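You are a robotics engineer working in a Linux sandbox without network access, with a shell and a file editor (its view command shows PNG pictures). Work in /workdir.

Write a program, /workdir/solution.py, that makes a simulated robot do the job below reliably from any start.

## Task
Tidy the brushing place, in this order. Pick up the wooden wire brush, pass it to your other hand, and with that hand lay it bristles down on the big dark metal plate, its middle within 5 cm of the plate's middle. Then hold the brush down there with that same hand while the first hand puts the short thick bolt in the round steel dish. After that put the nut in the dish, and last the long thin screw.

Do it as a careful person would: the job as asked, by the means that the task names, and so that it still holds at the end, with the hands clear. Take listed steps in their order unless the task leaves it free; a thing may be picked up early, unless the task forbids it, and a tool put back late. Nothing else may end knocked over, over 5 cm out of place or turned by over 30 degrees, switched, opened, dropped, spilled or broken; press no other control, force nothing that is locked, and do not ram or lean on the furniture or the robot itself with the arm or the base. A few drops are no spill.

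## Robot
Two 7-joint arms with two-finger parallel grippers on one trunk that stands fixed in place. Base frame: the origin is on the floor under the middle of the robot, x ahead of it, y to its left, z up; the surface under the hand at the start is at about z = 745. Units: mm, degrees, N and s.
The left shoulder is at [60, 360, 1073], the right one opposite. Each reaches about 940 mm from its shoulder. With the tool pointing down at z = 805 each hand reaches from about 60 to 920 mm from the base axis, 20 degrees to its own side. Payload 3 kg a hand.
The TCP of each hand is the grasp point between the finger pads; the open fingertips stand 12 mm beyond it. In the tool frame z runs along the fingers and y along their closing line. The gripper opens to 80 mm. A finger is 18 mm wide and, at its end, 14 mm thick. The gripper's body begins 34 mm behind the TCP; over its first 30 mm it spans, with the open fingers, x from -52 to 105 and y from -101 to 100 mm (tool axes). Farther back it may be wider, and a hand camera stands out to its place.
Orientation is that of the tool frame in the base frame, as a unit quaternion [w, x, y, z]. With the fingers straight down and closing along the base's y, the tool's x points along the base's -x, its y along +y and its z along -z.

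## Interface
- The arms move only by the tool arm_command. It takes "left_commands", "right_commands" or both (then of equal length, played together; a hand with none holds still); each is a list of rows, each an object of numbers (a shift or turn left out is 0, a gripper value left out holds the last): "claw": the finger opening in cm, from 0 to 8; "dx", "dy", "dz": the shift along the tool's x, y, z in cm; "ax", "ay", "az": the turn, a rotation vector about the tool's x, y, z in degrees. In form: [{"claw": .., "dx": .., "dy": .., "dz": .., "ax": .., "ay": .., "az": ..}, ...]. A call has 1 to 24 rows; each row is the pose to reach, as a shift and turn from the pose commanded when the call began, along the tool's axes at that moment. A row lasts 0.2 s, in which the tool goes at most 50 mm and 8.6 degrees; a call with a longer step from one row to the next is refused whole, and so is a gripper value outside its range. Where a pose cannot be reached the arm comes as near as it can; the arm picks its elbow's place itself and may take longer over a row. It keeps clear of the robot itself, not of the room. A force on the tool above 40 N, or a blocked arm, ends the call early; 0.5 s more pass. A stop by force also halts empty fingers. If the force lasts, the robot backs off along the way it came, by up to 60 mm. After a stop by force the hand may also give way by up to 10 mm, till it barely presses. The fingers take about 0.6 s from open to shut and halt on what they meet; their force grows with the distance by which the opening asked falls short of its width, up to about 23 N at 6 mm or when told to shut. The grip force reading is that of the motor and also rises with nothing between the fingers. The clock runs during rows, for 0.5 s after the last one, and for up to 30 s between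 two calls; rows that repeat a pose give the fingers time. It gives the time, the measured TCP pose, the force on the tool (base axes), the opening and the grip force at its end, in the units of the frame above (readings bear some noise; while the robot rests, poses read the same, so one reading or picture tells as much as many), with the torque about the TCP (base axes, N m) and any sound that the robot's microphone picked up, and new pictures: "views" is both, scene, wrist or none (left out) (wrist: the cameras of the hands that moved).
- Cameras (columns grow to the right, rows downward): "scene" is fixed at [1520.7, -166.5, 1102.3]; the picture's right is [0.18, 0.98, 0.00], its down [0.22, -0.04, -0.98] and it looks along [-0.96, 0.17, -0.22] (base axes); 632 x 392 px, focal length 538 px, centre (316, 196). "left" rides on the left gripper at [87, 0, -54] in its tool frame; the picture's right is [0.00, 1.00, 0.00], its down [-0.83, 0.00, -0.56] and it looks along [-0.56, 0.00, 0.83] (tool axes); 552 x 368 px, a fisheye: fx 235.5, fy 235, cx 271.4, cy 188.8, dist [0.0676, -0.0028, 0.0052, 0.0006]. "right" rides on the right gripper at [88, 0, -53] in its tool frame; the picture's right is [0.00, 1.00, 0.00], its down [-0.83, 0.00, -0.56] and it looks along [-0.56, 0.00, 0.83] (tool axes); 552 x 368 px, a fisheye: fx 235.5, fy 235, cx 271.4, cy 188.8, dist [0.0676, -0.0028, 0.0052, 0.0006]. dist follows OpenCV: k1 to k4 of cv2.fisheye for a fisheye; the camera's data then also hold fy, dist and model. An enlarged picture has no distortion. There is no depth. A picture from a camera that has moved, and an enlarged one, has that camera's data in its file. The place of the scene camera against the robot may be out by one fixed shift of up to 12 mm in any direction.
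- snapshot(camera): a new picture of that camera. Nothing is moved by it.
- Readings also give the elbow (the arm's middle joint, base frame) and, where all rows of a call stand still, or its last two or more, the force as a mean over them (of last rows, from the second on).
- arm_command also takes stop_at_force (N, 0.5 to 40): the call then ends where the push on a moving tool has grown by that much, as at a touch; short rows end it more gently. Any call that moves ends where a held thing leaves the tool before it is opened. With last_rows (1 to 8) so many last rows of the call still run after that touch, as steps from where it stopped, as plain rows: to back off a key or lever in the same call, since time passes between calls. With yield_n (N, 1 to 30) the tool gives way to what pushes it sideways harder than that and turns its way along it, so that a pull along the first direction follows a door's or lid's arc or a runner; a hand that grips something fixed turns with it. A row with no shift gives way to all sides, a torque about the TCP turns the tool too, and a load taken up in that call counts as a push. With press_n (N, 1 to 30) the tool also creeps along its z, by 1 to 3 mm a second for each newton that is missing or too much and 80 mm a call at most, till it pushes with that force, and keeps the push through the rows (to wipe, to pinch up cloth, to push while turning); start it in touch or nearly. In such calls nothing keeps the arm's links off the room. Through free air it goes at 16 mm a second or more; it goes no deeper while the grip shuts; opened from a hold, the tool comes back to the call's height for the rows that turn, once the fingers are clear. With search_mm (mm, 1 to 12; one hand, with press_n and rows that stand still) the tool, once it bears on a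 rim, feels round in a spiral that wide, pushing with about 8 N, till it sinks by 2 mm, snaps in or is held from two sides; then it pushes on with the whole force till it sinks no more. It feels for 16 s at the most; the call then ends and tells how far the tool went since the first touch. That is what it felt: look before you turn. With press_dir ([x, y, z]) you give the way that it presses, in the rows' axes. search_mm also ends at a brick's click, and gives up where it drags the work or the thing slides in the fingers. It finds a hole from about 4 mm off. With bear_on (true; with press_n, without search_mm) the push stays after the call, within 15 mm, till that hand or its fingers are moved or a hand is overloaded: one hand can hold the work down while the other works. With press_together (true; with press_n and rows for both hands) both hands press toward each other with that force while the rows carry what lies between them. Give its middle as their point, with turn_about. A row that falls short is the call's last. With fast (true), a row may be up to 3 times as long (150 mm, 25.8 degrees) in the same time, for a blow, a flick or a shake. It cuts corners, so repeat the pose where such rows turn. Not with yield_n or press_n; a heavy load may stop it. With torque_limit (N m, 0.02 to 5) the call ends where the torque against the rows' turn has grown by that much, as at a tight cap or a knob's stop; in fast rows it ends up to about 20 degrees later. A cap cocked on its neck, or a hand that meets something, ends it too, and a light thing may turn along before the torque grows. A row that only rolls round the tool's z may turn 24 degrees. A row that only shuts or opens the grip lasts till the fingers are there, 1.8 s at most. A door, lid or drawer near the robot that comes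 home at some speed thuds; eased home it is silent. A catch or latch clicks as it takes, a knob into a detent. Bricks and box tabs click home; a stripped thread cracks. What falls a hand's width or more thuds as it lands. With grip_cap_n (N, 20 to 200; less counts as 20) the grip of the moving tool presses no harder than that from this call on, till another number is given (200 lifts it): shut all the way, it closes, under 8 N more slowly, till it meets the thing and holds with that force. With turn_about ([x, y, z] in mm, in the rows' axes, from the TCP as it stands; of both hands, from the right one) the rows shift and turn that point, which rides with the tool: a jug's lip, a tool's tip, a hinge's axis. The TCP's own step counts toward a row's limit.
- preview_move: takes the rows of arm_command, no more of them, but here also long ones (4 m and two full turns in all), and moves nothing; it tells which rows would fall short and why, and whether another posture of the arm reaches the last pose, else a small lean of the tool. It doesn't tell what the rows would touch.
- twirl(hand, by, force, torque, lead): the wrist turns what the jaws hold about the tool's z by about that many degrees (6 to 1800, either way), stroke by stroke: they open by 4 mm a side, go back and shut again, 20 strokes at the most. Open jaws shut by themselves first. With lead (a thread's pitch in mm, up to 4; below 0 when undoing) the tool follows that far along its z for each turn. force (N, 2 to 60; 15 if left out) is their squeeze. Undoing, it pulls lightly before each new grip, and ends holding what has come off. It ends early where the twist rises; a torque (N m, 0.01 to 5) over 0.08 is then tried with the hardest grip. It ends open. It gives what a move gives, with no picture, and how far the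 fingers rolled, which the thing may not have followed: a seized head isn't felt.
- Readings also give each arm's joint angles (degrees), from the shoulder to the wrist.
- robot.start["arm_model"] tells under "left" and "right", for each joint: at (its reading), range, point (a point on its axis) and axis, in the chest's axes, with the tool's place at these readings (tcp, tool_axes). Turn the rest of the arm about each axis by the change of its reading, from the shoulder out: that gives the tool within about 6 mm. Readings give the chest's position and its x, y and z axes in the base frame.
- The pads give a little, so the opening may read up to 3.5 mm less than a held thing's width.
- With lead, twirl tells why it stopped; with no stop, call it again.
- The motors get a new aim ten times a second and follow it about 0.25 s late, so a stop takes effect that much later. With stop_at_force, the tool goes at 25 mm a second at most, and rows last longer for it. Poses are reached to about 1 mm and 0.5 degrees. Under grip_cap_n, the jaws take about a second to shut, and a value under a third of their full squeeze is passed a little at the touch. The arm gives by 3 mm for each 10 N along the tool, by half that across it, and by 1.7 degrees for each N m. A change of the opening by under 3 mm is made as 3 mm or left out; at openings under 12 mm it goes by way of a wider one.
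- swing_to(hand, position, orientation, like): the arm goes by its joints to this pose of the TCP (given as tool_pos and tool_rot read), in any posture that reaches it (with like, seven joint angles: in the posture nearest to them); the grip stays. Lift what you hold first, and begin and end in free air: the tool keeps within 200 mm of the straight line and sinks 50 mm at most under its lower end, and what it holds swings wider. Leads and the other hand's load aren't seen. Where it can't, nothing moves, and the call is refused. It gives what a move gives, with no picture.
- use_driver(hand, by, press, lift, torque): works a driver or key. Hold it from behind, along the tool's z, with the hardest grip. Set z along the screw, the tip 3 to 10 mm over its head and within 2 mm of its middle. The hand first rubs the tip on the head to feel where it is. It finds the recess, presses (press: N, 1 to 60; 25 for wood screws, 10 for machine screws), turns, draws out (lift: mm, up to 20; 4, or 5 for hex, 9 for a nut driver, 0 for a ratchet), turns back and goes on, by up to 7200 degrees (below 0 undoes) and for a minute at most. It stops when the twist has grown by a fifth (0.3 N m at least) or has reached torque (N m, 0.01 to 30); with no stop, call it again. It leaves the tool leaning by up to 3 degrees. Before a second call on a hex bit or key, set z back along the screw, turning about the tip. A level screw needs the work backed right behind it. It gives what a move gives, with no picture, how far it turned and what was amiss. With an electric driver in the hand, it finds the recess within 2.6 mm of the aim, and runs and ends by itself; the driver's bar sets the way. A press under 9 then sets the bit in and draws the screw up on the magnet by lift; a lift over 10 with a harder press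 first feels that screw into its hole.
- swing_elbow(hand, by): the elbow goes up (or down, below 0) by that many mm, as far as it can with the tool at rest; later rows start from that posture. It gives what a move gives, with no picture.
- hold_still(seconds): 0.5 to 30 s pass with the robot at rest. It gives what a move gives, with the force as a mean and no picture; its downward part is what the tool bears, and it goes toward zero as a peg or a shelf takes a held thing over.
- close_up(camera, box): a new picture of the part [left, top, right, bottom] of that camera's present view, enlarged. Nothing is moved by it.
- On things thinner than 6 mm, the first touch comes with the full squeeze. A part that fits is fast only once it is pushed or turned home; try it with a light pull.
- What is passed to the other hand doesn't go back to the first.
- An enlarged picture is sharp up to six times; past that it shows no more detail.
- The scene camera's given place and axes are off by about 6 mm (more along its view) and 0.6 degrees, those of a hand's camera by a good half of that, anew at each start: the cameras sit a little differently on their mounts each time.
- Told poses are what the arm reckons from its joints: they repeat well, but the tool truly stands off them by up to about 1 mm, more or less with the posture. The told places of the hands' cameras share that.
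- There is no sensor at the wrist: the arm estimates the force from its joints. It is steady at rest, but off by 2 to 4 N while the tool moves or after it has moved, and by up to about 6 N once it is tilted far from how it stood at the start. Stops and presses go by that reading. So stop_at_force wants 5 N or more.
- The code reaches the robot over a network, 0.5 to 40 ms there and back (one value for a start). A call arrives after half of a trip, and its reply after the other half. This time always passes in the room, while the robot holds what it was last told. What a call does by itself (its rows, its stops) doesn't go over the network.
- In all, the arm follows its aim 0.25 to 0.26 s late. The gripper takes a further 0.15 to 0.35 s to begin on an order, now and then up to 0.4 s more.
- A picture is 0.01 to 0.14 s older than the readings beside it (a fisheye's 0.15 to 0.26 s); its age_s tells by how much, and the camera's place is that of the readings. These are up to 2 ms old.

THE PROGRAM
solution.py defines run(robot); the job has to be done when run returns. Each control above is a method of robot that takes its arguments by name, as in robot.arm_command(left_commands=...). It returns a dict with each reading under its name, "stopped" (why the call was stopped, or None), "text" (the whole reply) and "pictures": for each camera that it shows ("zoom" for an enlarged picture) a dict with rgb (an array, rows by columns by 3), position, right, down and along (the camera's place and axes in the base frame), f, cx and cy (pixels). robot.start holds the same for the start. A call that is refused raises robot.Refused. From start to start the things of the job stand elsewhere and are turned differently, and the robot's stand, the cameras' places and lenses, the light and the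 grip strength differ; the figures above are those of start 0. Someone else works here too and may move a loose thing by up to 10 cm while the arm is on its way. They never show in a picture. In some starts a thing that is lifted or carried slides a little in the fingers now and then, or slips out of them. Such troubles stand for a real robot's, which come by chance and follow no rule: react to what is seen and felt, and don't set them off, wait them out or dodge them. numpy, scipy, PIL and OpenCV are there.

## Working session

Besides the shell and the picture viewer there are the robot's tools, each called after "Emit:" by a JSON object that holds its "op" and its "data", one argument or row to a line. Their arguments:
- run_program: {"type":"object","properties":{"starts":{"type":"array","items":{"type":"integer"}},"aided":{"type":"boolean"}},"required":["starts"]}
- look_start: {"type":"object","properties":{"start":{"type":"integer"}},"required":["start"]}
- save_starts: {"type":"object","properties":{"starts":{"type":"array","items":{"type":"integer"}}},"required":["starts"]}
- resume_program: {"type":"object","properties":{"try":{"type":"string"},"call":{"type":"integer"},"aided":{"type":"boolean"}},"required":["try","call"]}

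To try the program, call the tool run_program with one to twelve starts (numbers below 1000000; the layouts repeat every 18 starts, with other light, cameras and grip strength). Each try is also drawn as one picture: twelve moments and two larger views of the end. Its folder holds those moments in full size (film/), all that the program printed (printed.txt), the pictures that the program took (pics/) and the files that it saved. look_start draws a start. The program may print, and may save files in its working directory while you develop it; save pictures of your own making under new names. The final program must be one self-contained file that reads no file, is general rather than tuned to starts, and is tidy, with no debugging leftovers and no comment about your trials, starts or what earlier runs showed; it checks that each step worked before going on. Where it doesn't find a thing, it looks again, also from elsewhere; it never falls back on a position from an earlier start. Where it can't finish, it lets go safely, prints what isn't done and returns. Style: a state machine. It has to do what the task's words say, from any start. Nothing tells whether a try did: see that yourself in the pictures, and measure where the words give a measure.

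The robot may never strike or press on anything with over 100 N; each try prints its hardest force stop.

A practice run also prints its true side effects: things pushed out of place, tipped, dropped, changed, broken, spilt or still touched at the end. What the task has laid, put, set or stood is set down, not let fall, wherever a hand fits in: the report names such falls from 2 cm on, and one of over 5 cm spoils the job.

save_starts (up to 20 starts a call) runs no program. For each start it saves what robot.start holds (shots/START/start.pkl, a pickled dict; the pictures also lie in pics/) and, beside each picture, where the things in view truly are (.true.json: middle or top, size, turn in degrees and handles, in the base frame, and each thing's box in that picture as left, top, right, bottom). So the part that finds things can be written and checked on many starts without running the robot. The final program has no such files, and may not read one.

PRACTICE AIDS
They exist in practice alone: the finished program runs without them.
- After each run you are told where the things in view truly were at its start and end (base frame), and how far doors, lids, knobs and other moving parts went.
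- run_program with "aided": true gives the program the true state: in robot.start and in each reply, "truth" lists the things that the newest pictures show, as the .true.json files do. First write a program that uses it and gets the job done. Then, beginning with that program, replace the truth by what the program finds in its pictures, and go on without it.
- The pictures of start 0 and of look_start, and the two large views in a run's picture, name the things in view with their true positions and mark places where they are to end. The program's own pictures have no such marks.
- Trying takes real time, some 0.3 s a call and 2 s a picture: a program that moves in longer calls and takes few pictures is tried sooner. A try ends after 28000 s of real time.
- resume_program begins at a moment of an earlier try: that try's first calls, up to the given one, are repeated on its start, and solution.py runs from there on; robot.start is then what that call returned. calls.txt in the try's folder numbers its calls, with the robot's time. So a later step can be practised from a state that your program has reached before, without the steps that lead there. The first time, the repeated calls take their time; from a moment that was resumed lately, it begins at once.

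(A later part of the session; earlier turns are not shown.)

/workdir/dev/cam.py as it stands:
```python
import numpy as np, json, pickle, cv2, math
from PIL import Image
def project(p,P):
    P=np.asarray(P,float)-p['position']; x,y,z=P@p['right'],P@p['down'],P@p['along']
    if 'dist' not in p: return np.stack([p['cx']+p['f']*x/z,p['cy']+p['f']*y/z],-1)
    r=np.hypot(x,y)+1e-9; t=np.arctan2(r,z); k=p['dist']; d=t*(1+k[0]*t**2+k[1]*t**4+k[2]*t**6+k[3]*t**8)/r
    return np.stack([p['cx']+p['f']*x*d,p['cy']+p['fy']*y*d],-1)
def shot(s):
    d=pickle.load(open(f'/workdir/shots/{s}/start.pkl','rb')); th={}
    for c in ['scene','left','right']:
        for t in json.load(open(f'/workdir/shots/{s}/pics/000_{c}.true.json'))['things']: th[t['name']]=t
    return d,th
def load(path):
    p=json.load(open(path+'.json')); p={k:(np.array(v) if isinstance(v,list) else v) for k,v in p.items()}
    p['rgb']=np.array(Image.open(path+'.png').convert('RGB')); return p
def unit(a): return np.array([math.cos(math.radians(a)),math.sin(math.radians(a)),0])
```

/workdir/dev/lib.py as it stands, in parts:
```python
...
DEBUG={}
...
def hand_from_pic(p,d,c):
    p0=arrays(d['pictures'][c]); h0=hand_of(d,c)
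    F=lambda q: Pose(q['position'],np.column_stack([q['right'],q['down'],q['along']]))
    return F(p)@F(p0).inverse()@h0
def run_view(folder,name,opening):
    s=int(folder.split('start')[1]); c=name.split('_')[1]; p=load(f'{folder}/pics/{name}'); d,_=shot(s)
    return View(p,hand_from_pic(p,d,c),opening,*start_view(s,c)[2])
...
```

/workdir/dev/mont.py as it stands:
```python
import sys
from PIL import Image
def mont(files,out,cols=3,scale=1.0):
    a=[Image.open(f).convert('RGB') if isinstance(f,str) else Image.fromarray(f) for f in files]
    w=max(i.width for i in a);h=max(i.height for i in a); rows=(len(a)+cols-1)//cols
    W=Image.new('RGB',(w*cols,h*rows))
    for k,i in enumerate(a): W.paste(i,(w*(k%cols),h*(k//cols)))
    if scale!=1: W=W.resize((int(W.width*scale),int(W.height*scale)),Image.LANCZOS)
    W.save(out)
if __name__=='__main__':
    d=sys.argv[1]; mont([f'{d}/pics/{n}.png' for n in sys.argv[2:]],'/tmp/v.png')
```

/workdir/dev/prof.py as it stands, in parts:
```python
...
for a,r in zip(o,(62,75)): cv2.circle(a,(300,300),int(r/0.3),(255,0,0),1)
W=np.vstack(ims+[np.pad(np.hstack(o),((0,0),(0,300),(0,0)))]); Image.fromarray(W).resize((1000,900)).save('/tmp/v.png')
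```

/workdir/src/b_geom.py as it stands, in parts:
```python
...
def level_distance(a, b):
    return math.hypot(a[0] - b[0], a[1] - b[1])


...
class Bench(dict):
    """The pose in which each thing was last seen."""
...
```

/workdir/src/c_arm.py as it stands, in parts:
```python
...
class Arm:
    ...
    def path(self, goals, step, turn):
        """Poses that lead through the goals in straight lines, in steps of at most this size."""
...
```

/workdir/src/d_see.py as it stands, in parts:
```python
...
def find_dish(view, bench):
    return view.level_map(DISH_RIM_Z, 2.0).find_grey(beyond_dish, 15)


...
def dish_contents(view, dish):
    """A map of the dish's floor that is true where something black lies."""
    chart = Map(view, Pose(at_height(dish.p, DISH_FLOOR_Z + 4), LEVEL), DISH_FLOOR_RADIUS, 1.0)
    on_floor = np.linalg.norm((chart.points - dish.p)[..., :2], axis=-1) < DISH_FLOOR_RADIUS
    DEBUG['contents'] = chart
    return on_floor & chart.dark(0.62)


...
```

Emit:
{"op": "run_program", "data": {
  "starts": [1,2,3,4,8,10,17],
  "aided": true
}}

```text
start 1: the program ran to its end; ended at 215 s after 161 calls; force stops 0; side effects: none; picture: runs/012_start1/film.png
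truly, at the start (base frame, mm): wire brush middle [851.0, -149.0, 765.0], turned -124.0 degrees; cast plate middle [545.0, 257.0, 753.0], turned 73.0 degrees; short bolt middle [622.0, -220.0, 750.0], turned -90.0 degrees; steel parts dish middle [761.0, -492.0, 766.0], turned 24.0 degrees; 75 mm screw middle [538.0, -280.0, 749.0], turned -90.0 degrees
truly, at the end (base frame, mm): wire brush middle [545.0, 259.0, 781.0], turned -90.0 degrees; cast plate middle [545.0, 257.0, 753.0], turned 73.0 degrees; short bolt middle [766.0, -467.0, 764.0], turned -101.0 degrees; steel parts dish middle [761.0, -492.0, 766.0], turned 25.0 degrees; steel nut middle [757.0, -520.0, 762.0], turned 110.0 degrees; 75 mm screw middle [762.0, -492.0, 763.0], turned -100.0 degrees
HOLD_DOWN: the brush is no longer where it was seen
The brush does not stand in the plate's middle.
The brush stands on the plate; the bolt, the nut and the screw lie in the dish.

start 2: the program ran to its end; ended at 221 s after 159 calls; force stops 0; side effects: none; picture: runs/012_start2/film.png
truly, at the start (base frame, mm): wire brush middle [657.0, -95.0, 765.0], turned -168.0 degrees; cast plate middle [523.0, 215.0, 753.0], turned 76.0 degrees; short bolt middle [622.0, -170.0, 750.0], turned -90.0 degrees; steel parts dish middle [907.0, -194.0, 766.0], turned 112.0 degrees; steel nut middle [417.0, -296.0, 748.0], turned -95.0 degrees; 75 mm screw middle [538.0, -230.0, 749.0], turned -90.0 degrees
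truly, at the end (base frame, mm): wire brush middle [521.0, 218.0, 781.0], turned -90.0 degrees; cast plate middle [523.0, 215.0, 753.0], turned 76.0 degrees; short bolt middle [904.0, -171.0, 764.0], turned -75.0 degrees; steel parts dish middle [932.0, -193.0, 766.0], turned 116.0 degrees; steel nut middle [921.0, -225.0, 762.0], turned -109.0 degrees; 75 mm screw middle [915.0, -197.0, 763.0], turned -80.0 degrees
HOLD_DOWN: the fingers did not meet the brush's back
The brush does not stand in the plate's middle.
The brush stands on the plate; the bolt, the nut and the screw lie in the dish.

start 3: the program ran to its end; ended at 208 s after 149 calls; force stops 0; side effects: none; picture: runs/012_start3/film.png
truly, at the start (base frame, mm): wire brush middle [789.0, -88.0, 765.0], turned -171.0 degrees; cast plate middle [534.0, 224.0, 753.0], turned -101.0 degrees; short bolt middle [572.0, -170.0, 750.0], turned -90.0 degrees; steel parts dish middle [592.0, -410.0, 766.0], turned -15.0 degrees; steel nut middle [392.0, -86.0, 748.0], turned 83.0 degrees; 75 mm screw middle [488.0, -230.0, 749.0], turned -90.0 degrees
truly, at the end (base frame, mm): wire brush middle [529.0, 224.0, 781.0], turned -90.0 degrees; cast plate middle [534.0, 224.0, 753.0], turned -101.0 degrees; short bolt middle [593.0, -383.0, 764.0], turned -96.0 degrees; steel parts dish middle [592.0, -410.0, 766.0], turned -15.0 degrees; steel nut middle [590.0, -439.0, 762.0], turned -6.0 degrees; 75 mm screw middle [592.0, -411.0, 763.0], turned -96.0 degrees; grease brush middle [800.0, 430.0, 753.0], turned -90.0 degrees
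HOLD_DOWN: the brush is no longer where it was seen
The brush does not stand in the plate's middle.
The brush stands on the plate; the bolt, the nut and the screw lie in the dish.

start 4: the program ran to its end; ended at 186 s after 128 calls; force stops 0; side effects: none; picture: runs/012_start4/film.png
truly, at the start (base frame, mm): wire brush middle [845.0, -71.0, 765.0], turned 4.0 degrees; cast plate middle [557.0, 252.0, 753.0], turned 21.0 degrees; short bolt middle [622.0, -220.0, 750.0], turned -90.0 degrees; steel parts dish middle [839.0, -267.0, 766.0], turned -68.0 degrees; steel nut middle [480.0, -144.0, 748.0], turned -157.0 degrees; 75 mm screw middle [538.0, -280.0, 749.0], turned -90.0 degrees; grease brush middle [850.0, 380.0, 753.0], turned -90.0 degrees
truly, at the end (base frame, mm): wire brush middle [555.0, 245.0, 781.0], turned 90.0 degrees; cast plate middle [557.0, 252.0, 753.0], turned 21.0 degrees; short bolt middle [822.0, -243.0, 764.0], turned -83.0 degrees; steel parts dish middle [839.0, -267.0, 766.0], turned -68.0 degrees; steel nut middle [830.0, -301.0, 762.0], turned 164.0 degrees; 75 mm screw middle [826.0, -271.0, 763.0], turned -83.0 degrees
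The brush stands on the plate; the bolt, the nut and the screw lie in the dish.

start 8: the program ran to its end; ended at 178 s after 123 calls; force stops 0; side effects: none; picture: runs/012_start8/film.png
truly, at the start (base frame, mm): wire brush middle [583.0, -40.0, 765.0], turned -11.0 degrees; cast plate middle [875.0, 187.0, 753.0], turned 180.0 degrees; short bolt middle [672.0, -120.0, 750.0], turned -90.0 degrees; steel parts dish middle [814.0, -398.0, 766.0], turned -60.0 degrees; steel nut middle [494.0, -144.0, 748.0], turned 67.0 degrees; 75 mm screw middle [588.0, -180.0, 749.0], turned -90.0 degrees
truly, at the end (base frame, mm): wire brush middle [874.0, 187.0, 781.0], turned 110.0 degrees; cast plate middle [875.0, 187.0, 753.0], turned 180.0 degrees; short bolt middle [817.0, -369.0, 764.0], turned -93.0 degrees; steel parts dish middle [814.0, -398.0, 766.0], turned -60.0 degrees; steel nut middle [815.0, -426.0, 762.0], turned 20.0 degrees; 75 mm screw middle [816.0, -397.0, 763.0], turned -93.0 degrees
RELEASE: the left arm fell short
The brush stands on the plate; the bolt, the nut and the screw lie in the dish.

start 10: the program ran to its end; ended at 279 s after 207 calls; force stops 0; side effects: none; picture: runs/012_start10/film.png
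truly, at the start (base frame, mm): wire brush middle [838.0, -39.0, 765.0], turned -14.0 degrees; cast plate middle [620.0, 314.0, 753.0], turned -59.0 degrees; short bolt middle [672.0, -170.0, 750.0], turned -90.0 degrees; steel parts dish middle [790.0, -379.0, 766.0], turned -30.0 degrees; steel nut middle [442.0, -377.0, 748.0], turned 84.0 degrees; 75 mm screw middle [588.0, -230.0, 749.0], turned -90.0 degrees
truly, at the end (base frame, mm): wire brush middle [618.0, 314.0, 781.0], turned 90.0 degrees; cast plate middle [620.0, 314.0, 753.0], turned -59.0 degrees; short bolt middle [789.0, -352.0, 764.0], turned -92.0 degrees; steel parts dish middle [790.0, -379.0, 766.0], turned -30.0 degrees; steel nut middle [788.0, -410.0, 762.0], turned 58.0 degrees; 75 mm screw middle [788.0, -381.0, 763.0], turned -95.0 degrees
DRAW_NEARER: the brush is no longer where it was seen
PASS_BRUSH: stopped in row 9 (right hand): the held thing left the tool
PUT_PART: the right hand lost its load
PUT_PART: the right hand lost its load
The brush stands on the plate; the bolt, the nut and the screw lie in the dish.

start 17: the program ran to its end; ended at 176 s after 129 calls; force stops 0; side effects: none; picture: runs/012_start17/film.png
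truly, at the start (base frame, mm): wire brush middle [550.0, -100.0, 765.0], turned -1.0 degrees; cast plate middle [504.0, 215.0, 753.0], turned -100.0 degrees; short bolt middle [622.0, -220.0, 750.0], turned -90.0 degrees; steel parts dish middle [800.0, -226.0, 766.0], turned -169.0 degrees; steel nut middle [709.0, -458.0, 748.0], turned 29.0 degrees; 75 mm screw middle [538.0, -280.0, 749.0], turned -90.0 degrees
truly, at the end (base frame, mm): wire brush middle [503.0, 216.0, 781.0], turned 90.0 degrees; cast plate middle [504.0, 215.0, 753.0], turned -100.0 degrees; short bolt middle [795.0, -199.0, 764.0], turned -80.0 degrees; steel parts dish middle [800.0, -226.0, 766.0], turned -169.0 degrees; steel nut middle [806.0, -254.0, 762.0], turned 10.0 degrees; 75 mm screw middle [801.0, -226.0, 763.0], turned -80.0 degrees
PASS_BRUSH: stopped in row 6 (right hand): the held thing left the tool
The brush stands on the plate; the bolt, the nut and the screw lie in the dish.
```

```bash
cd /workdir; cat runs/012_start2/log.txt | cut -c1-170 | sed -n '14,200p'
```

```text
   find_brush_near [656.7 -94.5 774.5] [-167.7    0.     0. ] ERR [ 0.2 -0.6  0. ] [0.3 0.  0. ] tilt 0 0.98
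28s PASS_BRUSH wR 30.1 wL 80.0 FL [-0.8, -1.0, 1.4] brush [657.0, -95.0, 765.0] -168.0 0
   find_held_brush [600.7  59.8 819.6] [-90.3   0.2   0. ] ERR [-2.7 -0.3  2.1] [0.7 0.9 0. ] tilt 0 0.98
49s LAY_BRUSH wR 56.0 wL 29.8 FL [-0.6, 0.2, 0.5] brush [600.0, 56.0, 807.0] -90.0 0
     stop: stopped in row 14 (left hand): the force on the tool changed by as much as was asked; the  F [0.7, -1.7, 1.7] [0.6, -0.6, -0.1]
   touch left 2.5 [526.2 206.9 792.4] w 29.8
57s CHECK_BRUSH wR 56.0 wL 55.7 FL [-1.1, -0.2, 0.5] brush [525.0, 214.0, 781.0] -90.0 0
   spot l plate [523.5 217.3 761. ] [75.  0.  0.] ERR [0.5 2.3] 0.82
   spot l brush [525.3 214.1 790.5] [-90.1   0.    0. ] ERR [-0.1  0.3  0. ] [-0.1  0.   0. ] tilt 0 0.96 [7918, 6058]
63s HOLD_DOWN wR 56.0 wL 79.7 FL [-1.0, -1.1, 0.9] brush [525.0, 214.0, 781.0] -90.0 0
   find_brush_near [526.2 214.3 790.5] [-90.   0.   0.] ERR [-0.3  1.2  0. ] [-0.  0.  0.] tilt 0 0.97
   touch left None [527.2 154.1 800.8] w 0.0
  !! Trouble the fingers did not meet the brush's back
74s RECOVER wR 56.0 wL 0.0 FL [-0.1, -1.7, 0.4] brush [592.0, 169.0, 781.0] -95.0 0
77s CHECK_BRUSH wR 56.0 wL 16.0 FL [0.0, -1.8, 0.6] brush [592.0, 169.0, 781.0] -95.0 0
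   spot l plate [521.3 216.2 761. ] [75.  0.  0.] ERR [-1.7  1.2] 0.81
   spot l brush [592.6 169.8 790.5] [-95.8   0.    0. ] ERR [-0.8  0.6  0. ] [-0.8  0.   0. ] tilt 0 0.92 [8626, 7123]
   spot l brush [592.3 168.8 790.5] [-95.4   0.    0. ] ERR [0.1 0.3 0. ] [-0.4  0.   0. ] tilt 0 0.90 [8069, 6181]
85s FIND_BRUSH wR 56.0 wL 80.0 FL [-0.3, -0.8, 1.0] brush [592.0, 169.0, 781.0] -95.0 0
   spot l brush [592.2 169.1 790.5] [-95.5   0.    0. ] ERR [-0.1  0.2  0. ] [-0.5  0.   0. ] tilt 0 0.90 [8052, 6092]
89s GRIP_BRUSH wR 56.0 wL 80.0 FL [-0.1, -0.2, 1.1] brush [592.0, 169.0, 781.0] -95.0 0
   find_brush_near [592.7 166.2 790.5] [-95.2   0.    0. ] ERR [2.7 0.9 0. ] [-0.2  0.   0. ] tilt 0 0.97
97s LAY_BRUSH wR 56.0 wL 29.4 FL [-0.5, -1.0, 1.2] brush [592.0, 169.0, 781.0] -95.0 0
     stop: stopped in row 16 (left hand): the force on the tool changed by as much as was asked; the  F [0.0, -0.2, 2.9] [0.9, -0.9, -0.4]
   touch left 0.1 [521.6 205.5 791.1] w 29.4
106s CHECK_BRUSH wR 56.0 wL 55.7 FL [-0.3, -1.3, 0.8] brush [521.0, 219.0, 781.0] -90.0 0
   spot l plate [524.1 214.8 761. ] [75.  0.  0.] ERR [ 1.1 -0.2] 0.83
   spot l brush [521.  218.8 790.5] [-90.3   0.    0. ] ERR [ 0.2 -0.   0. ] [-0.3  0.   0. ] tilt 0 0.96 [7962, 6049]
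112s HOLD_DOWN wR 56.0 wL 79.7 FL [-0.4, -0.8, 1.8] brush [521.0, 219.0, 781.0] -90.0 0
   find_brush_near [521.5 218.3 790.5] [-90.1   0.    0. ] ERR [0.7 0.5 0. ] [-0.1  0.   0. ] tilt 0 0.96
     stop: stopped in row 9 (left hand): the force on the tool changed by as much as was asked; the c F [-0.6, -1.0, 2.3] [0.8, -0.7, 0.7]
   touch left 0.8 [521.6 158.2 809.7] w 0.0
123s FIND_PART wR 56.0 wL 0.0 FL [-6.8, 2.2, 19.9] brush [521.0, 219.0, 781.0] -90.0 0
   spot r bolt [ 622.5 -169.4  749. ] [179.   0.   0.] ERR [0.5 0.6] 
127s GRIP_PART wR 80.0 wL 0.0 FL [-2.6, -0.5, 11.3] brush [521.0, 219.0, 781.0] -90.0 0
   spot r bolt [ 621.9 -170.   749. ] [180.   0.   0.] ERR [-0.1 -0. ] 
     stop: stopped in row 12 (right hand): the force on the tool changed by as much as was asked; the F [-2.7, -0.3, 11.3] [0.6, 0.0, 0.4]
   touch right 0.6 [ 622.  -170.4  757.6] w 24.0
137s PUT_PART wR 5.8 wL 0.0 FL [-2.6, -0.6, 11.2] brush [521.0, 219.0, 781.0] -90.0 0
   find_dish [ 904.1 -194.1  787. ] [0. 0. 0.] ERR [-2.9 -0.1] 0.59
     stop: stopped in row 9 (right hand): the force on the tool changed by as much as was asked; the  F [-2.7, 0.8, 12.5] [1.0, 0.1, 0.4]
   touch right 7.1 [ 877.3 -170.6  780.7] w 5.8
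147s CHECK_PART wR 15.7 wL 0.0 FL [-2.4, 0.7, 11.8] brush [521.0, 219.0, 781.0] -90.0 0
   spot r dish [ 905.2 -194.8  787. ] [0. 0. 0.] ERR [-1.8 -0.8] 0.97
   contents 392 [392]
149s RELEASE wR 80.0 wL 0.0 FL [-0.7, 0.2, 10.0] brush [521.0, 218.0, 781.0] -90.0 0
154s FIND_PART wR 80.0 wL 0.0 FL [0.1, -2.1, 1.3] brush [521.0, 218.0, 781.0] -90.0 0
   spot r nut [ 416.  -295.9  749. ] [91.7  0.   0. ] ERR [-1.   0.1] 
158s GRIP_PART wR 80.0 wL 0.0 FL [-0.5, -1.6, 1.1] brush [521.0, 218.0, 781.0] -90.0 0
   spot r nut [ 414.9 -296.1  749. ] [-148.1    0.     0. ] ERR [-2.1 -0.1] 
     stop: stopped in row 11 (right hand): the force on the tool changed by as much as was asked; the F [-1.0, -1.2, 0.5] [-0.7, -1.8, 1.1]
   touch right 0.6 [ 414.8 -296.   757.6] w 29.8
167s PUT_PART wR 12.2 wL 0.0 FL [-0.9, -1.4, 0.5] brush [521.0, 218.0, 781.0] -90.0 0
   find_dish [ 904.3 -194.5  787. ] [0. 0. 0.] ERR [-2.7 -0.5] 0.64
     stop: stopped in row 18 (right hand): the force on the tool changed by as much as was asked; the F [-0.5, -0.9, 0.4] [1.2, 0.8, 0.2]
   touch right 0.7 [ 887.1 -226.1  774.3] w 12.2
181s CHECK_PART wR 22.1 wL 0.0 FL [-0.8, -0.7, 0.5] brush [521.0, 218.0, 781.0] -90.0 0
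   spot r dish [ 904.8 -197.1  787. ] [0. 0. 0.] ERR [-0.2 -0.1] 0.98
   contents 578 [379, 175, 24]
183s FIND_PART wR 79.7 wL 0.0 FL [-0.7, -1.1, 1.0] brush [521.0, 218.0, 781.0] -90.0 0
   spot r screw [ 536.9 -229.7  749. ] [179.5   0.    0. ] ERR [-1.1  0.3] 
186s GRIP_PART wR 79.7 wL 0.0 FL [-0.6, -1.2, 1.3] brush [521.0, 218.0, 781.0] -90.0 0
   spot r screw [ 536.1 -229.7  749. ] [-179.9    0.     0. ] ERR [-1.9  0.3] 
     stop: stopped in row 10 (right hand): the force on the tool changed by as much as was asked; the F [-1.1, -1.0, 1.9] [1.1, 0.2, 1.4]
   touch right 0.3 [ 536.  -229.4  757.3] w 20.5
195s PUT_PART wR 3.8 wL 0.0 FL [-1.0, -1.1, 1.7] brush [521.0, 218.0, 781.0] -90.0 0
   find_dish NONE 0.5
   spot r dish [ 929.4 -193.3  787. ] [0. 0. 0.] ERR [-2.6 -0.3] 0.93
   find_dish [ 929.2 -192.1  787. ] [0. 0. 0.] ERR [-2.8  0.9] 0.53
     stop: stopped in row 7 (right hand): the force on the tool changed by as much as was asked; the  F [-1.2, -1.3, 1.6] [0.7, 1.0, -0.2]
   touch right 12.0 [ 906.2 -197.6  785.8] w 4.2
211s CHECK_PART wR 14.1 wL 0.0 FL [-1.2, -2.0, 1.8] brush [521.0, 218.0, 781.0] -90.0 0
   spot r dish [ 931.4 -191.5  787. ] [0. 0. 0.] ERR [-0.6  1.5] 0.97
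   contents 1027 [427, 388, 174, 36]
213s CHECK_BRUSH wR 79.7 wL 0.0 FL [-1.9, -1.5, 1.8] brush [521.0, 218.0, 781.0] -90.0 0
   spot l plate [523.2 213.6 761. ] [75.  0.  0.] ERR [ 0.2 -1.4] 0.82
   spot l brush [521.5 218.  790.5] [-90.5   0.    0. ] ERR [0.  0.5 0. ] [-0.5  0.   0. ] tilt 0 0.96 [8096, 6182]
```

```bash
cd /workdir && for s in 1 3 4 8 10 17; do echo "== $s"; grep -E "near|held|touch|contents|!!|^   find_dish|sound" runs/012_start$s/log.txt | cut -c1-150 | grep -v "find_dish.*0\.9[0-9]$" ; done
```

```text
== 1
   contents 0 []
   find_brush_near [ 851.5 -149.6  774.5] [-123.7    0.     0. ] ERR [0.2 0.7 0. ] [0.3 0.  0. ] tilt 0 0.97
   find_held_brush [599.5  58.1 817.4] [-89.9   0.2   0.1] ERR [-3.1  0.5 -0.1] [0.1 0.2 0.1] tilt 0 0.98
   touch left 0.2 [543.5 245.8 790.9] w 29.8
   find_brush_near NONE 0.0
  !! Trouble the brush is no longer where it was seen
   find_brush_near [489.9 226.8 790.5] [-85.1   0.    0. ] ERR [4.4 1.6 0. ] [-0.1  0.   0. ] tilt 0 0.97
   touch left 0.1 [545.  244.3 791. ] w 29.4
   find_brush_near [544.5 259.1 790.5] [-90.   0.   0.] ERR [-0.1  0.5  0. ] [-0.  0.  0.] tilt 0 0.96
   touch left 1.1 [544.6 199.2 810. ] w 0.0
   touch right -0.3 [ 620.7 -220.8  756.7] w 23.6
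   find_dish [ 758.  -489.5  787. ] [0. 0. 0.] ERR [-3.   2.5] 0.62
   touch right -0.2 [ 763.7 -466.7  770.8] w 5.9
   contents 416 [400]
   touch right -0.9 [ 728.3 -333.7  756.1] w 29.8
   find_dish [ 759.2 -492.5  787. ] [0. 0. 0.] ERR [-1.8 -0.5] 0.72
   touch right 0.3 [ 756.5 -520.4  771.3] w 12.1
   contents 540 [395, 124, 15]
   touch right -0.2 [ 535.6 -280.7  756.8] w 21.1
   find_dish [ 758.5 -490.   787. ] [0. 0. 0.] ERR [-2.5  2. ] 0.66
   touch right 0.3 [ 761.  -492.3  771.3] w 4.0
   contents 866 [391, 351, 108]
== 3
   contents 1 []
   find_brush_near [787.  -88.2 774.5] [-171.1    0.     0. ] ERR [ 2.  -0.2  0. ] [-0.1  0.   0. ] tilt 0 0.96
   find_held_brush [600.3  58.9 817.5] [-90.    1.1  -0.1] ERR [-1.9 -0.7 -0. ] [ 0.   1.1 -0.1] tilt 0 0.97
   touch left -0.3 [530.9 210.9 789.4] w 29.6
   find_brush_near NONE 0.0
  !! Trouble the brush is no longer where it was seen
   find_brush_near [624.4 210.8 790.5] [-100.8    0.     0. ] ERR [ 5.4 -0.6  0. ] [0.2 0.  0. ] tilt 0 0.95
   touch left 0.2 [529.  207.5 791. ] w 29.6
   find_brush_near [528.5 224.5 790.5] [-90.1   0.    0. ] ERR [-0.5 -0.5  0. ] [-0.1  0.   0. ] tilt 0 0.96
   touch left 0.5 [529.1 164.7 809.4] w 0.0
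   touch right -0.1 [ 571.2 -170.2  756.9] w 23.9
   find_dish [ 590.3 -407.4  787. ] [0. 0. 0.] ERR [-1.7  2.6] 0.7
   touch right 1.7 [ 591.7 -382.4  772.7] w 5.7
   contents 306 [306]
   touch right 0.4 [389.5 -88.2 757.4] w 30.0
   find_dish [ 591.4 -410.1  787. ] [0. 0. 0.] ERR [-0.6 -0.1] 0.72
   touch right 1.3 [ 589.  -438.3  772.3] w 12.2
   contents 408 [297, 111]
   touch right 0.4 [ 486.4 -229.5  757.4] w 20.5
   find_dish [ 589.9 -410.6  787. ] [0. 0. 0.] ERR [-2.1 -0.6] 0.72
   touch right 1.2 [ 591.1 -410.7  772.2] w 3.8
   contents 701 [296, 294, 111]
== 4
   contents 0 []
   find_brush_near [845.4 -71.8 774.5] [4.4 0.  0. ] ERR [ 0.4 -0.8  0. ] [0.4 0.  0. ] tilt 0 0.96
   find_brush_near [765.4 -65.8 774.5] [4.7 0.  0. ] ERR [ 2.4 -0.1  0. ] [-0.3  0.   0. ] tilt 0 0.97
   find_held_brush [600.2 -57.2 815.6] [89.9 -0.3 -0.2] ERR [-0.2  0.8 -1.9] [-0.1 -0.3 -0.2] tilt 0 0.99
   touch left -0.6 [554.2 346.6 789.9] w 30.1
   find_brush_near [553.9 246.6 790.5] [89.7  0.   0. ] ERR [1.6 1.1 0. ] [-0.3  0.   0. ] tilt 0 0.97
   touch left 0.6 [554.  306.4 809.5] w 0.0
   touch right 0.2 [ 621.1 -220.1  757.2] w 23.4
   find_dish [ 837.5 -266.6  787. ] [0. 0. 0.] ERR [-1.5  0.4] 0.67
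   touch right 1.4 [ 820.5 -242.5  772.4] w 5.9
   contents 352 [352]
   touch right 0.3 [ 480.  -144.8  757.3] w 30.1
   find_dish [ 836.8 -269.   787. ] [0. 0. 0.] ERR [-2.2 -2. ] 0.67
   touch right 1.2 [ 828.2 -297.4  772.2] w 13.6
   contents 493 [353, 140]
   touch right 0.5 [ 536.7 -280.4  757.5] w 21.0
   find_dish [ 838.1 -267.4  787. ] [0. 0. 0.] ERR [-0.9 -0.4] 0.68
   touch right 1.3 [ 825.  -270.3  772.3] w 3.8
   contents 871 [377, 354, 139]
== 8
   contents 75 [75]
   find_brush_near [584.7 -40.2 774.5] [-10.5   0.    0. ] ERR [1.7 0.2 0. ] [0.5 0.  0. ] tilt 0 0.97
   find_held_brush [600.4 -56.5 818.2] [89.8 -0.1 -0.1] ERR [2.5 0.6 0.7] [-0.2 -0.1 -0.1] tilt 0 0.98
   touch left 1.2 [836.9 283.2 791.2] w 29.6
   find_brush_near [871.6 188.  790.5] [109.9   0.    0. ] ERR [1.4 1.  0. ] [-0.1  0.   0. ] tilt 0 0.97
   touch left 0.4 [851.1 245.7 810.2] w 0.0
   touch right 0.1 [ 669.9 -119.   757.1] w 23.5
   find_dish [ 811.5 -394.2  787. ] [0. 0. 0.] ERR [-2.5  3.8] 0.63
   touch right 1.0 [ 815.3 -368.6  772. ] w 5.8
   contents 493 [493]
  !! Trouble the left arm fell short
   contents 482 [482]
   contents 335 [335]
   touch right 0.1 [ 492.6 -146.9  757.1] w 29.9
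   find_dish [ 813.  -398.5  787. ] [0. 0. 0.] ERR [-1.  -0.5] 0.75
   touch right 0.9 [ 811.3 -425.2  771.9] w 13.6
   contents 650 [500, 146]
   touch right -0.1 [ 586.  -179.5  756.9] w 20.7
   find_dish [ 811.4 -395.8  787. ] [0. 0. 0.] ERR [-2.6  2.2] 0.7
   touch right 0.7 [ 815.  -396.7  771.7] w 4.1
   contents 868 [372, 352, 144]
== 10
   contents 1 []
   find_brush_near NONE 0.0
  !! Trouble the brush is no longer where it was seen
   find_brush_near [897.2   8.  774.5] [-19.4   0.    0. ] ERR [ 0.8 -1.8  0. ] [-0.4  0.   0. ] tilt 0 0.95
   find_brush_near [817.7  -4.1 774.5] [-18.5   0.    0. ] ERR [-0.3 -0.1  0. ] [-0.5  0.   0. ] tilt 0 0.98
   find_brush_near [742.3 -18.  774.5] [-18.   0.   0.] ERR [3.5 0.1 0. ] [-0.  0.  0.] tilt 0 0.98
     stop: stopped in row 9 (right hand): the held thing left the tool; the commanded pose is now the F [0.6, 0.3, -0.6] [-1.0, -0.2, -0.8]
  !! Trouble stopped in row 9 (right hand): the held thing left the tool
   find_brush_near [707.  -29.2 774.5] [33.1  0.   0. ] ERR [4.  0.8 0. ] [0.1 0.  0. ] tilt 0 0.98
   find_held_brush [599.7 -57.5 817.6] [89.8  0.1 -0.1] ERR [ 2.6 -0.7  0.1] [-0.2  0.8 -0.1] tilt 0 0.98
   touch left 0.9 [616.7 416.4 791.5] w 29.8
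   find_brush_near [616.5 315.1 790.5] [90.  0.  0.] ERR [2.1 0.5 0. ] [-0.  0.  0.] tilt 0 0.98
   touch left 0.3 [616.4 375.1 809.2] w 0.0
   touch right 0.7 [ 671.2 -170.1  757.7] w 23.8
   find_dish [ 788.  -379.6  787. ] [0. 0. 0.] ERR [-2.  -0.6] 0.71
   touch right 1.5 [ 788.3 -352.3  772.5] w 6.0
   contents 450 [450]
   touch right 0.5 [ 440.6 -378.   757.5] w 30.0
   find_dish [ 788.8 -378.6  787. ] [0. 0. 0.] ERR [-1.2  0.4] 0.73
   touch right 2.7 [ 786.5 -408.6  773.7] w 12.2
   contents 609 [451, 157]
   touch right 0.6 [ 586.6 -230.1  757.6] w 21.0
  !! Trouble the right hand lost its load
     stop: stopped in row 1 (right hand): the held thing left the tool; the commanded pose is now the F [-0.2, 0.9, 0.7] [-1.0, -0.5, -1.0]
   contents 615 [464, 151]
   contents 505 [345, 143, 14]
   touch right 0.6 [ 587.8 -205.6  757.6] w 20.5
  !! Trouble the right hand lost its load
   contents 601 [448, 153]
   contents 500 [346, 153]
   touch right 0.8 [ 588.6 -206.2  757.8] w 20.5
   find_dish [ 787.1 -380.1  787. ] [0. 0. 0.] ERR [-2.9 -1.1] 0.7
   touch right 1.6 [ 787.1 -380.8  772.6] w 4.2
   contents 938 [449, 288, 154, 36]
== 17
   contents 1 []
   find_brush_near [ 553.6 -100.3  774.5] [-1.3  0.   0. ] ERR [ 3.6 -0.3  0. ] [-0.3  0.   0. ] tilt 0 0.98
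     stop: stopped in row 6 (right hand): the held thing left the tool; the commanded pose is now the F [0.9, -0.3, -0.1] [-0.8, 2.0, -0.9]
  !! Trouble stopped in row 6 (right hand): the held thing left the tool
   find_brush_near [ 560.6 -103.3  774.5] [16.5  0.   0. ] ERR [3.9 0.6 0. ] [0.5 0.  0. ] tilt 0 0.98
   find_held_brush [600.4 -58.7 817.4] [89.8 -0.3  0.2] ERR [1.3 0.6 0.9] [-0.2 -0.3  0.2] tilt 0 0.99
   touch left 0.7 [502.3 318.5 791.4] w 29.6
   find_brush_near [502.3 218.  790.5] [90.  0.  0.] ERR [2.  0.7 0. ] [-0.  0.  0.] tilt 0 0.98
   touch left 0.6 [502.8 278.4 809.5] w 0.0
   touch right 0.7 [ 621.9 -220.   757.7] w 23.9
   find_dish [ 799.  -225.3  787. ] [0. 0. 0.] ERR [-1.   0.7] 0.75
   touch right 1.8 [ 795.1 -198.7  772.8] w 6.0
   contents 374 [374]
   touch right 0.7 [ 708.2 -458.5  757.7] w 29.9
   find_dish [ 798.8 -225.9  787. ] [0. 0. 0.] ERR [-1.2  0.1] 0.74
   touch right 1.8 [ 804.2 -252.8  772.8] w 12.2
   contents 508 [376, 131]
   touch right 0.7 [ 536.1 -279.6  757.7] w 21.1
   find_dish [ 798.4 -225.7  787. ] [0. 0. 0.] ERR [-1.6  0.3] 0.73
   touch right 2.0 [ 800.6 -225.2  773. ] w 4.2
   contents 880 [379, 371, 130]
```

```bash
cd /workdir && grep -n -B3 -A6 "fell short" runs/012_start8/log.txt | cut -c1-200; cat > /tmp/t16.py <<'E'
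exec(open('/workdir/dev/lib.py').read())
import os
ims=[];keep=[]
for f in sys.argv[1:]:
    row=[]
    for fn in sorted(glob.glob(f'/workdir/runs/{f}/pics/*_right.png')):
        n=os.path.basename(fn)[:-4]; p=load(fn[:-4])
        if not 150<p['position'][2]-787<215: continue
        v=run_view('/workdir/runs/'+f,n,80); d=find_dish(v,Bench())
        if d is None or DEBUG['grey']<0.85: continue
        way=v.picture['along']; 
        if level_distance(d.p,v.eye)>175: continue
        m=dish_contents(v,d); c=DEBUG['contents']
        disc = cv2.getStructuringElement(cv2.MORPH_ELLIPSE, [25] * 2)
        ground = cv2.morphologyEx(np.where(c.seen, c.brightness, -9), cv2.MORPH_CLOSE, disc)
        g=np.repeat(np.clip(np.exp(c.brightness*.6)*170,0,255).astype(np.uint8)[...,None],3,2)
        h=g.copy(); h[m]=(255,0,0); h[m&(c.brightness<-1)]=(0,0,255)
        row.append(np.vstack([g,h])); keep.append((f,n,c.brightness,ground,c.seen))
    ims+=(row+[np.zeros_like(row[0])]*12)[:12]
mont(ims,'/tmp/v.png',cols=12,scale=1.2); pickle.dump(keep,open('/tmp/dish.pkl','wb'))
E
python3 /tmp/t16.py 012_start8 012_start10 012_start2 012_start1
```

```text
38-   spot r dish [ 812.1 -396.9  787. ] [0. 0. 0.] ERR [-1.9  1.1] 0.98
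39-   contents 493 [493]
40-104s RELEASE wR 79.9 wL 0.0 FL [-1.8, -1.5, 11.3] brush [875.0, 186.0, 781.0] 110.0 0
41:  !! Trouble the left arm fell short
42-106s RECOVER wR 79.9 wL 0.0 FL [1.0, -1.0, -1.9] brush [874.0, 187.0, 781.0] 110.0 0
43-109s CHECK_PART wR 79.9 wL 16.0 FL [1.2, -1.1, -1.4] brush [874.0, 187.0, 781.0] 110.0 0
44-   spot r dish [ 812.5 -397.3  787. ] [0. 0. 0.] ERR [-1.5  0.7] 0.99
45-   contents 482 [482]
46-   contents 335 [335]
47-113s FIND_PART wR 79.9 wL 16.0 FL [0.5, -0.1, -0.2] brush [874.0, 187.0, 781.0] 110.0 0
```

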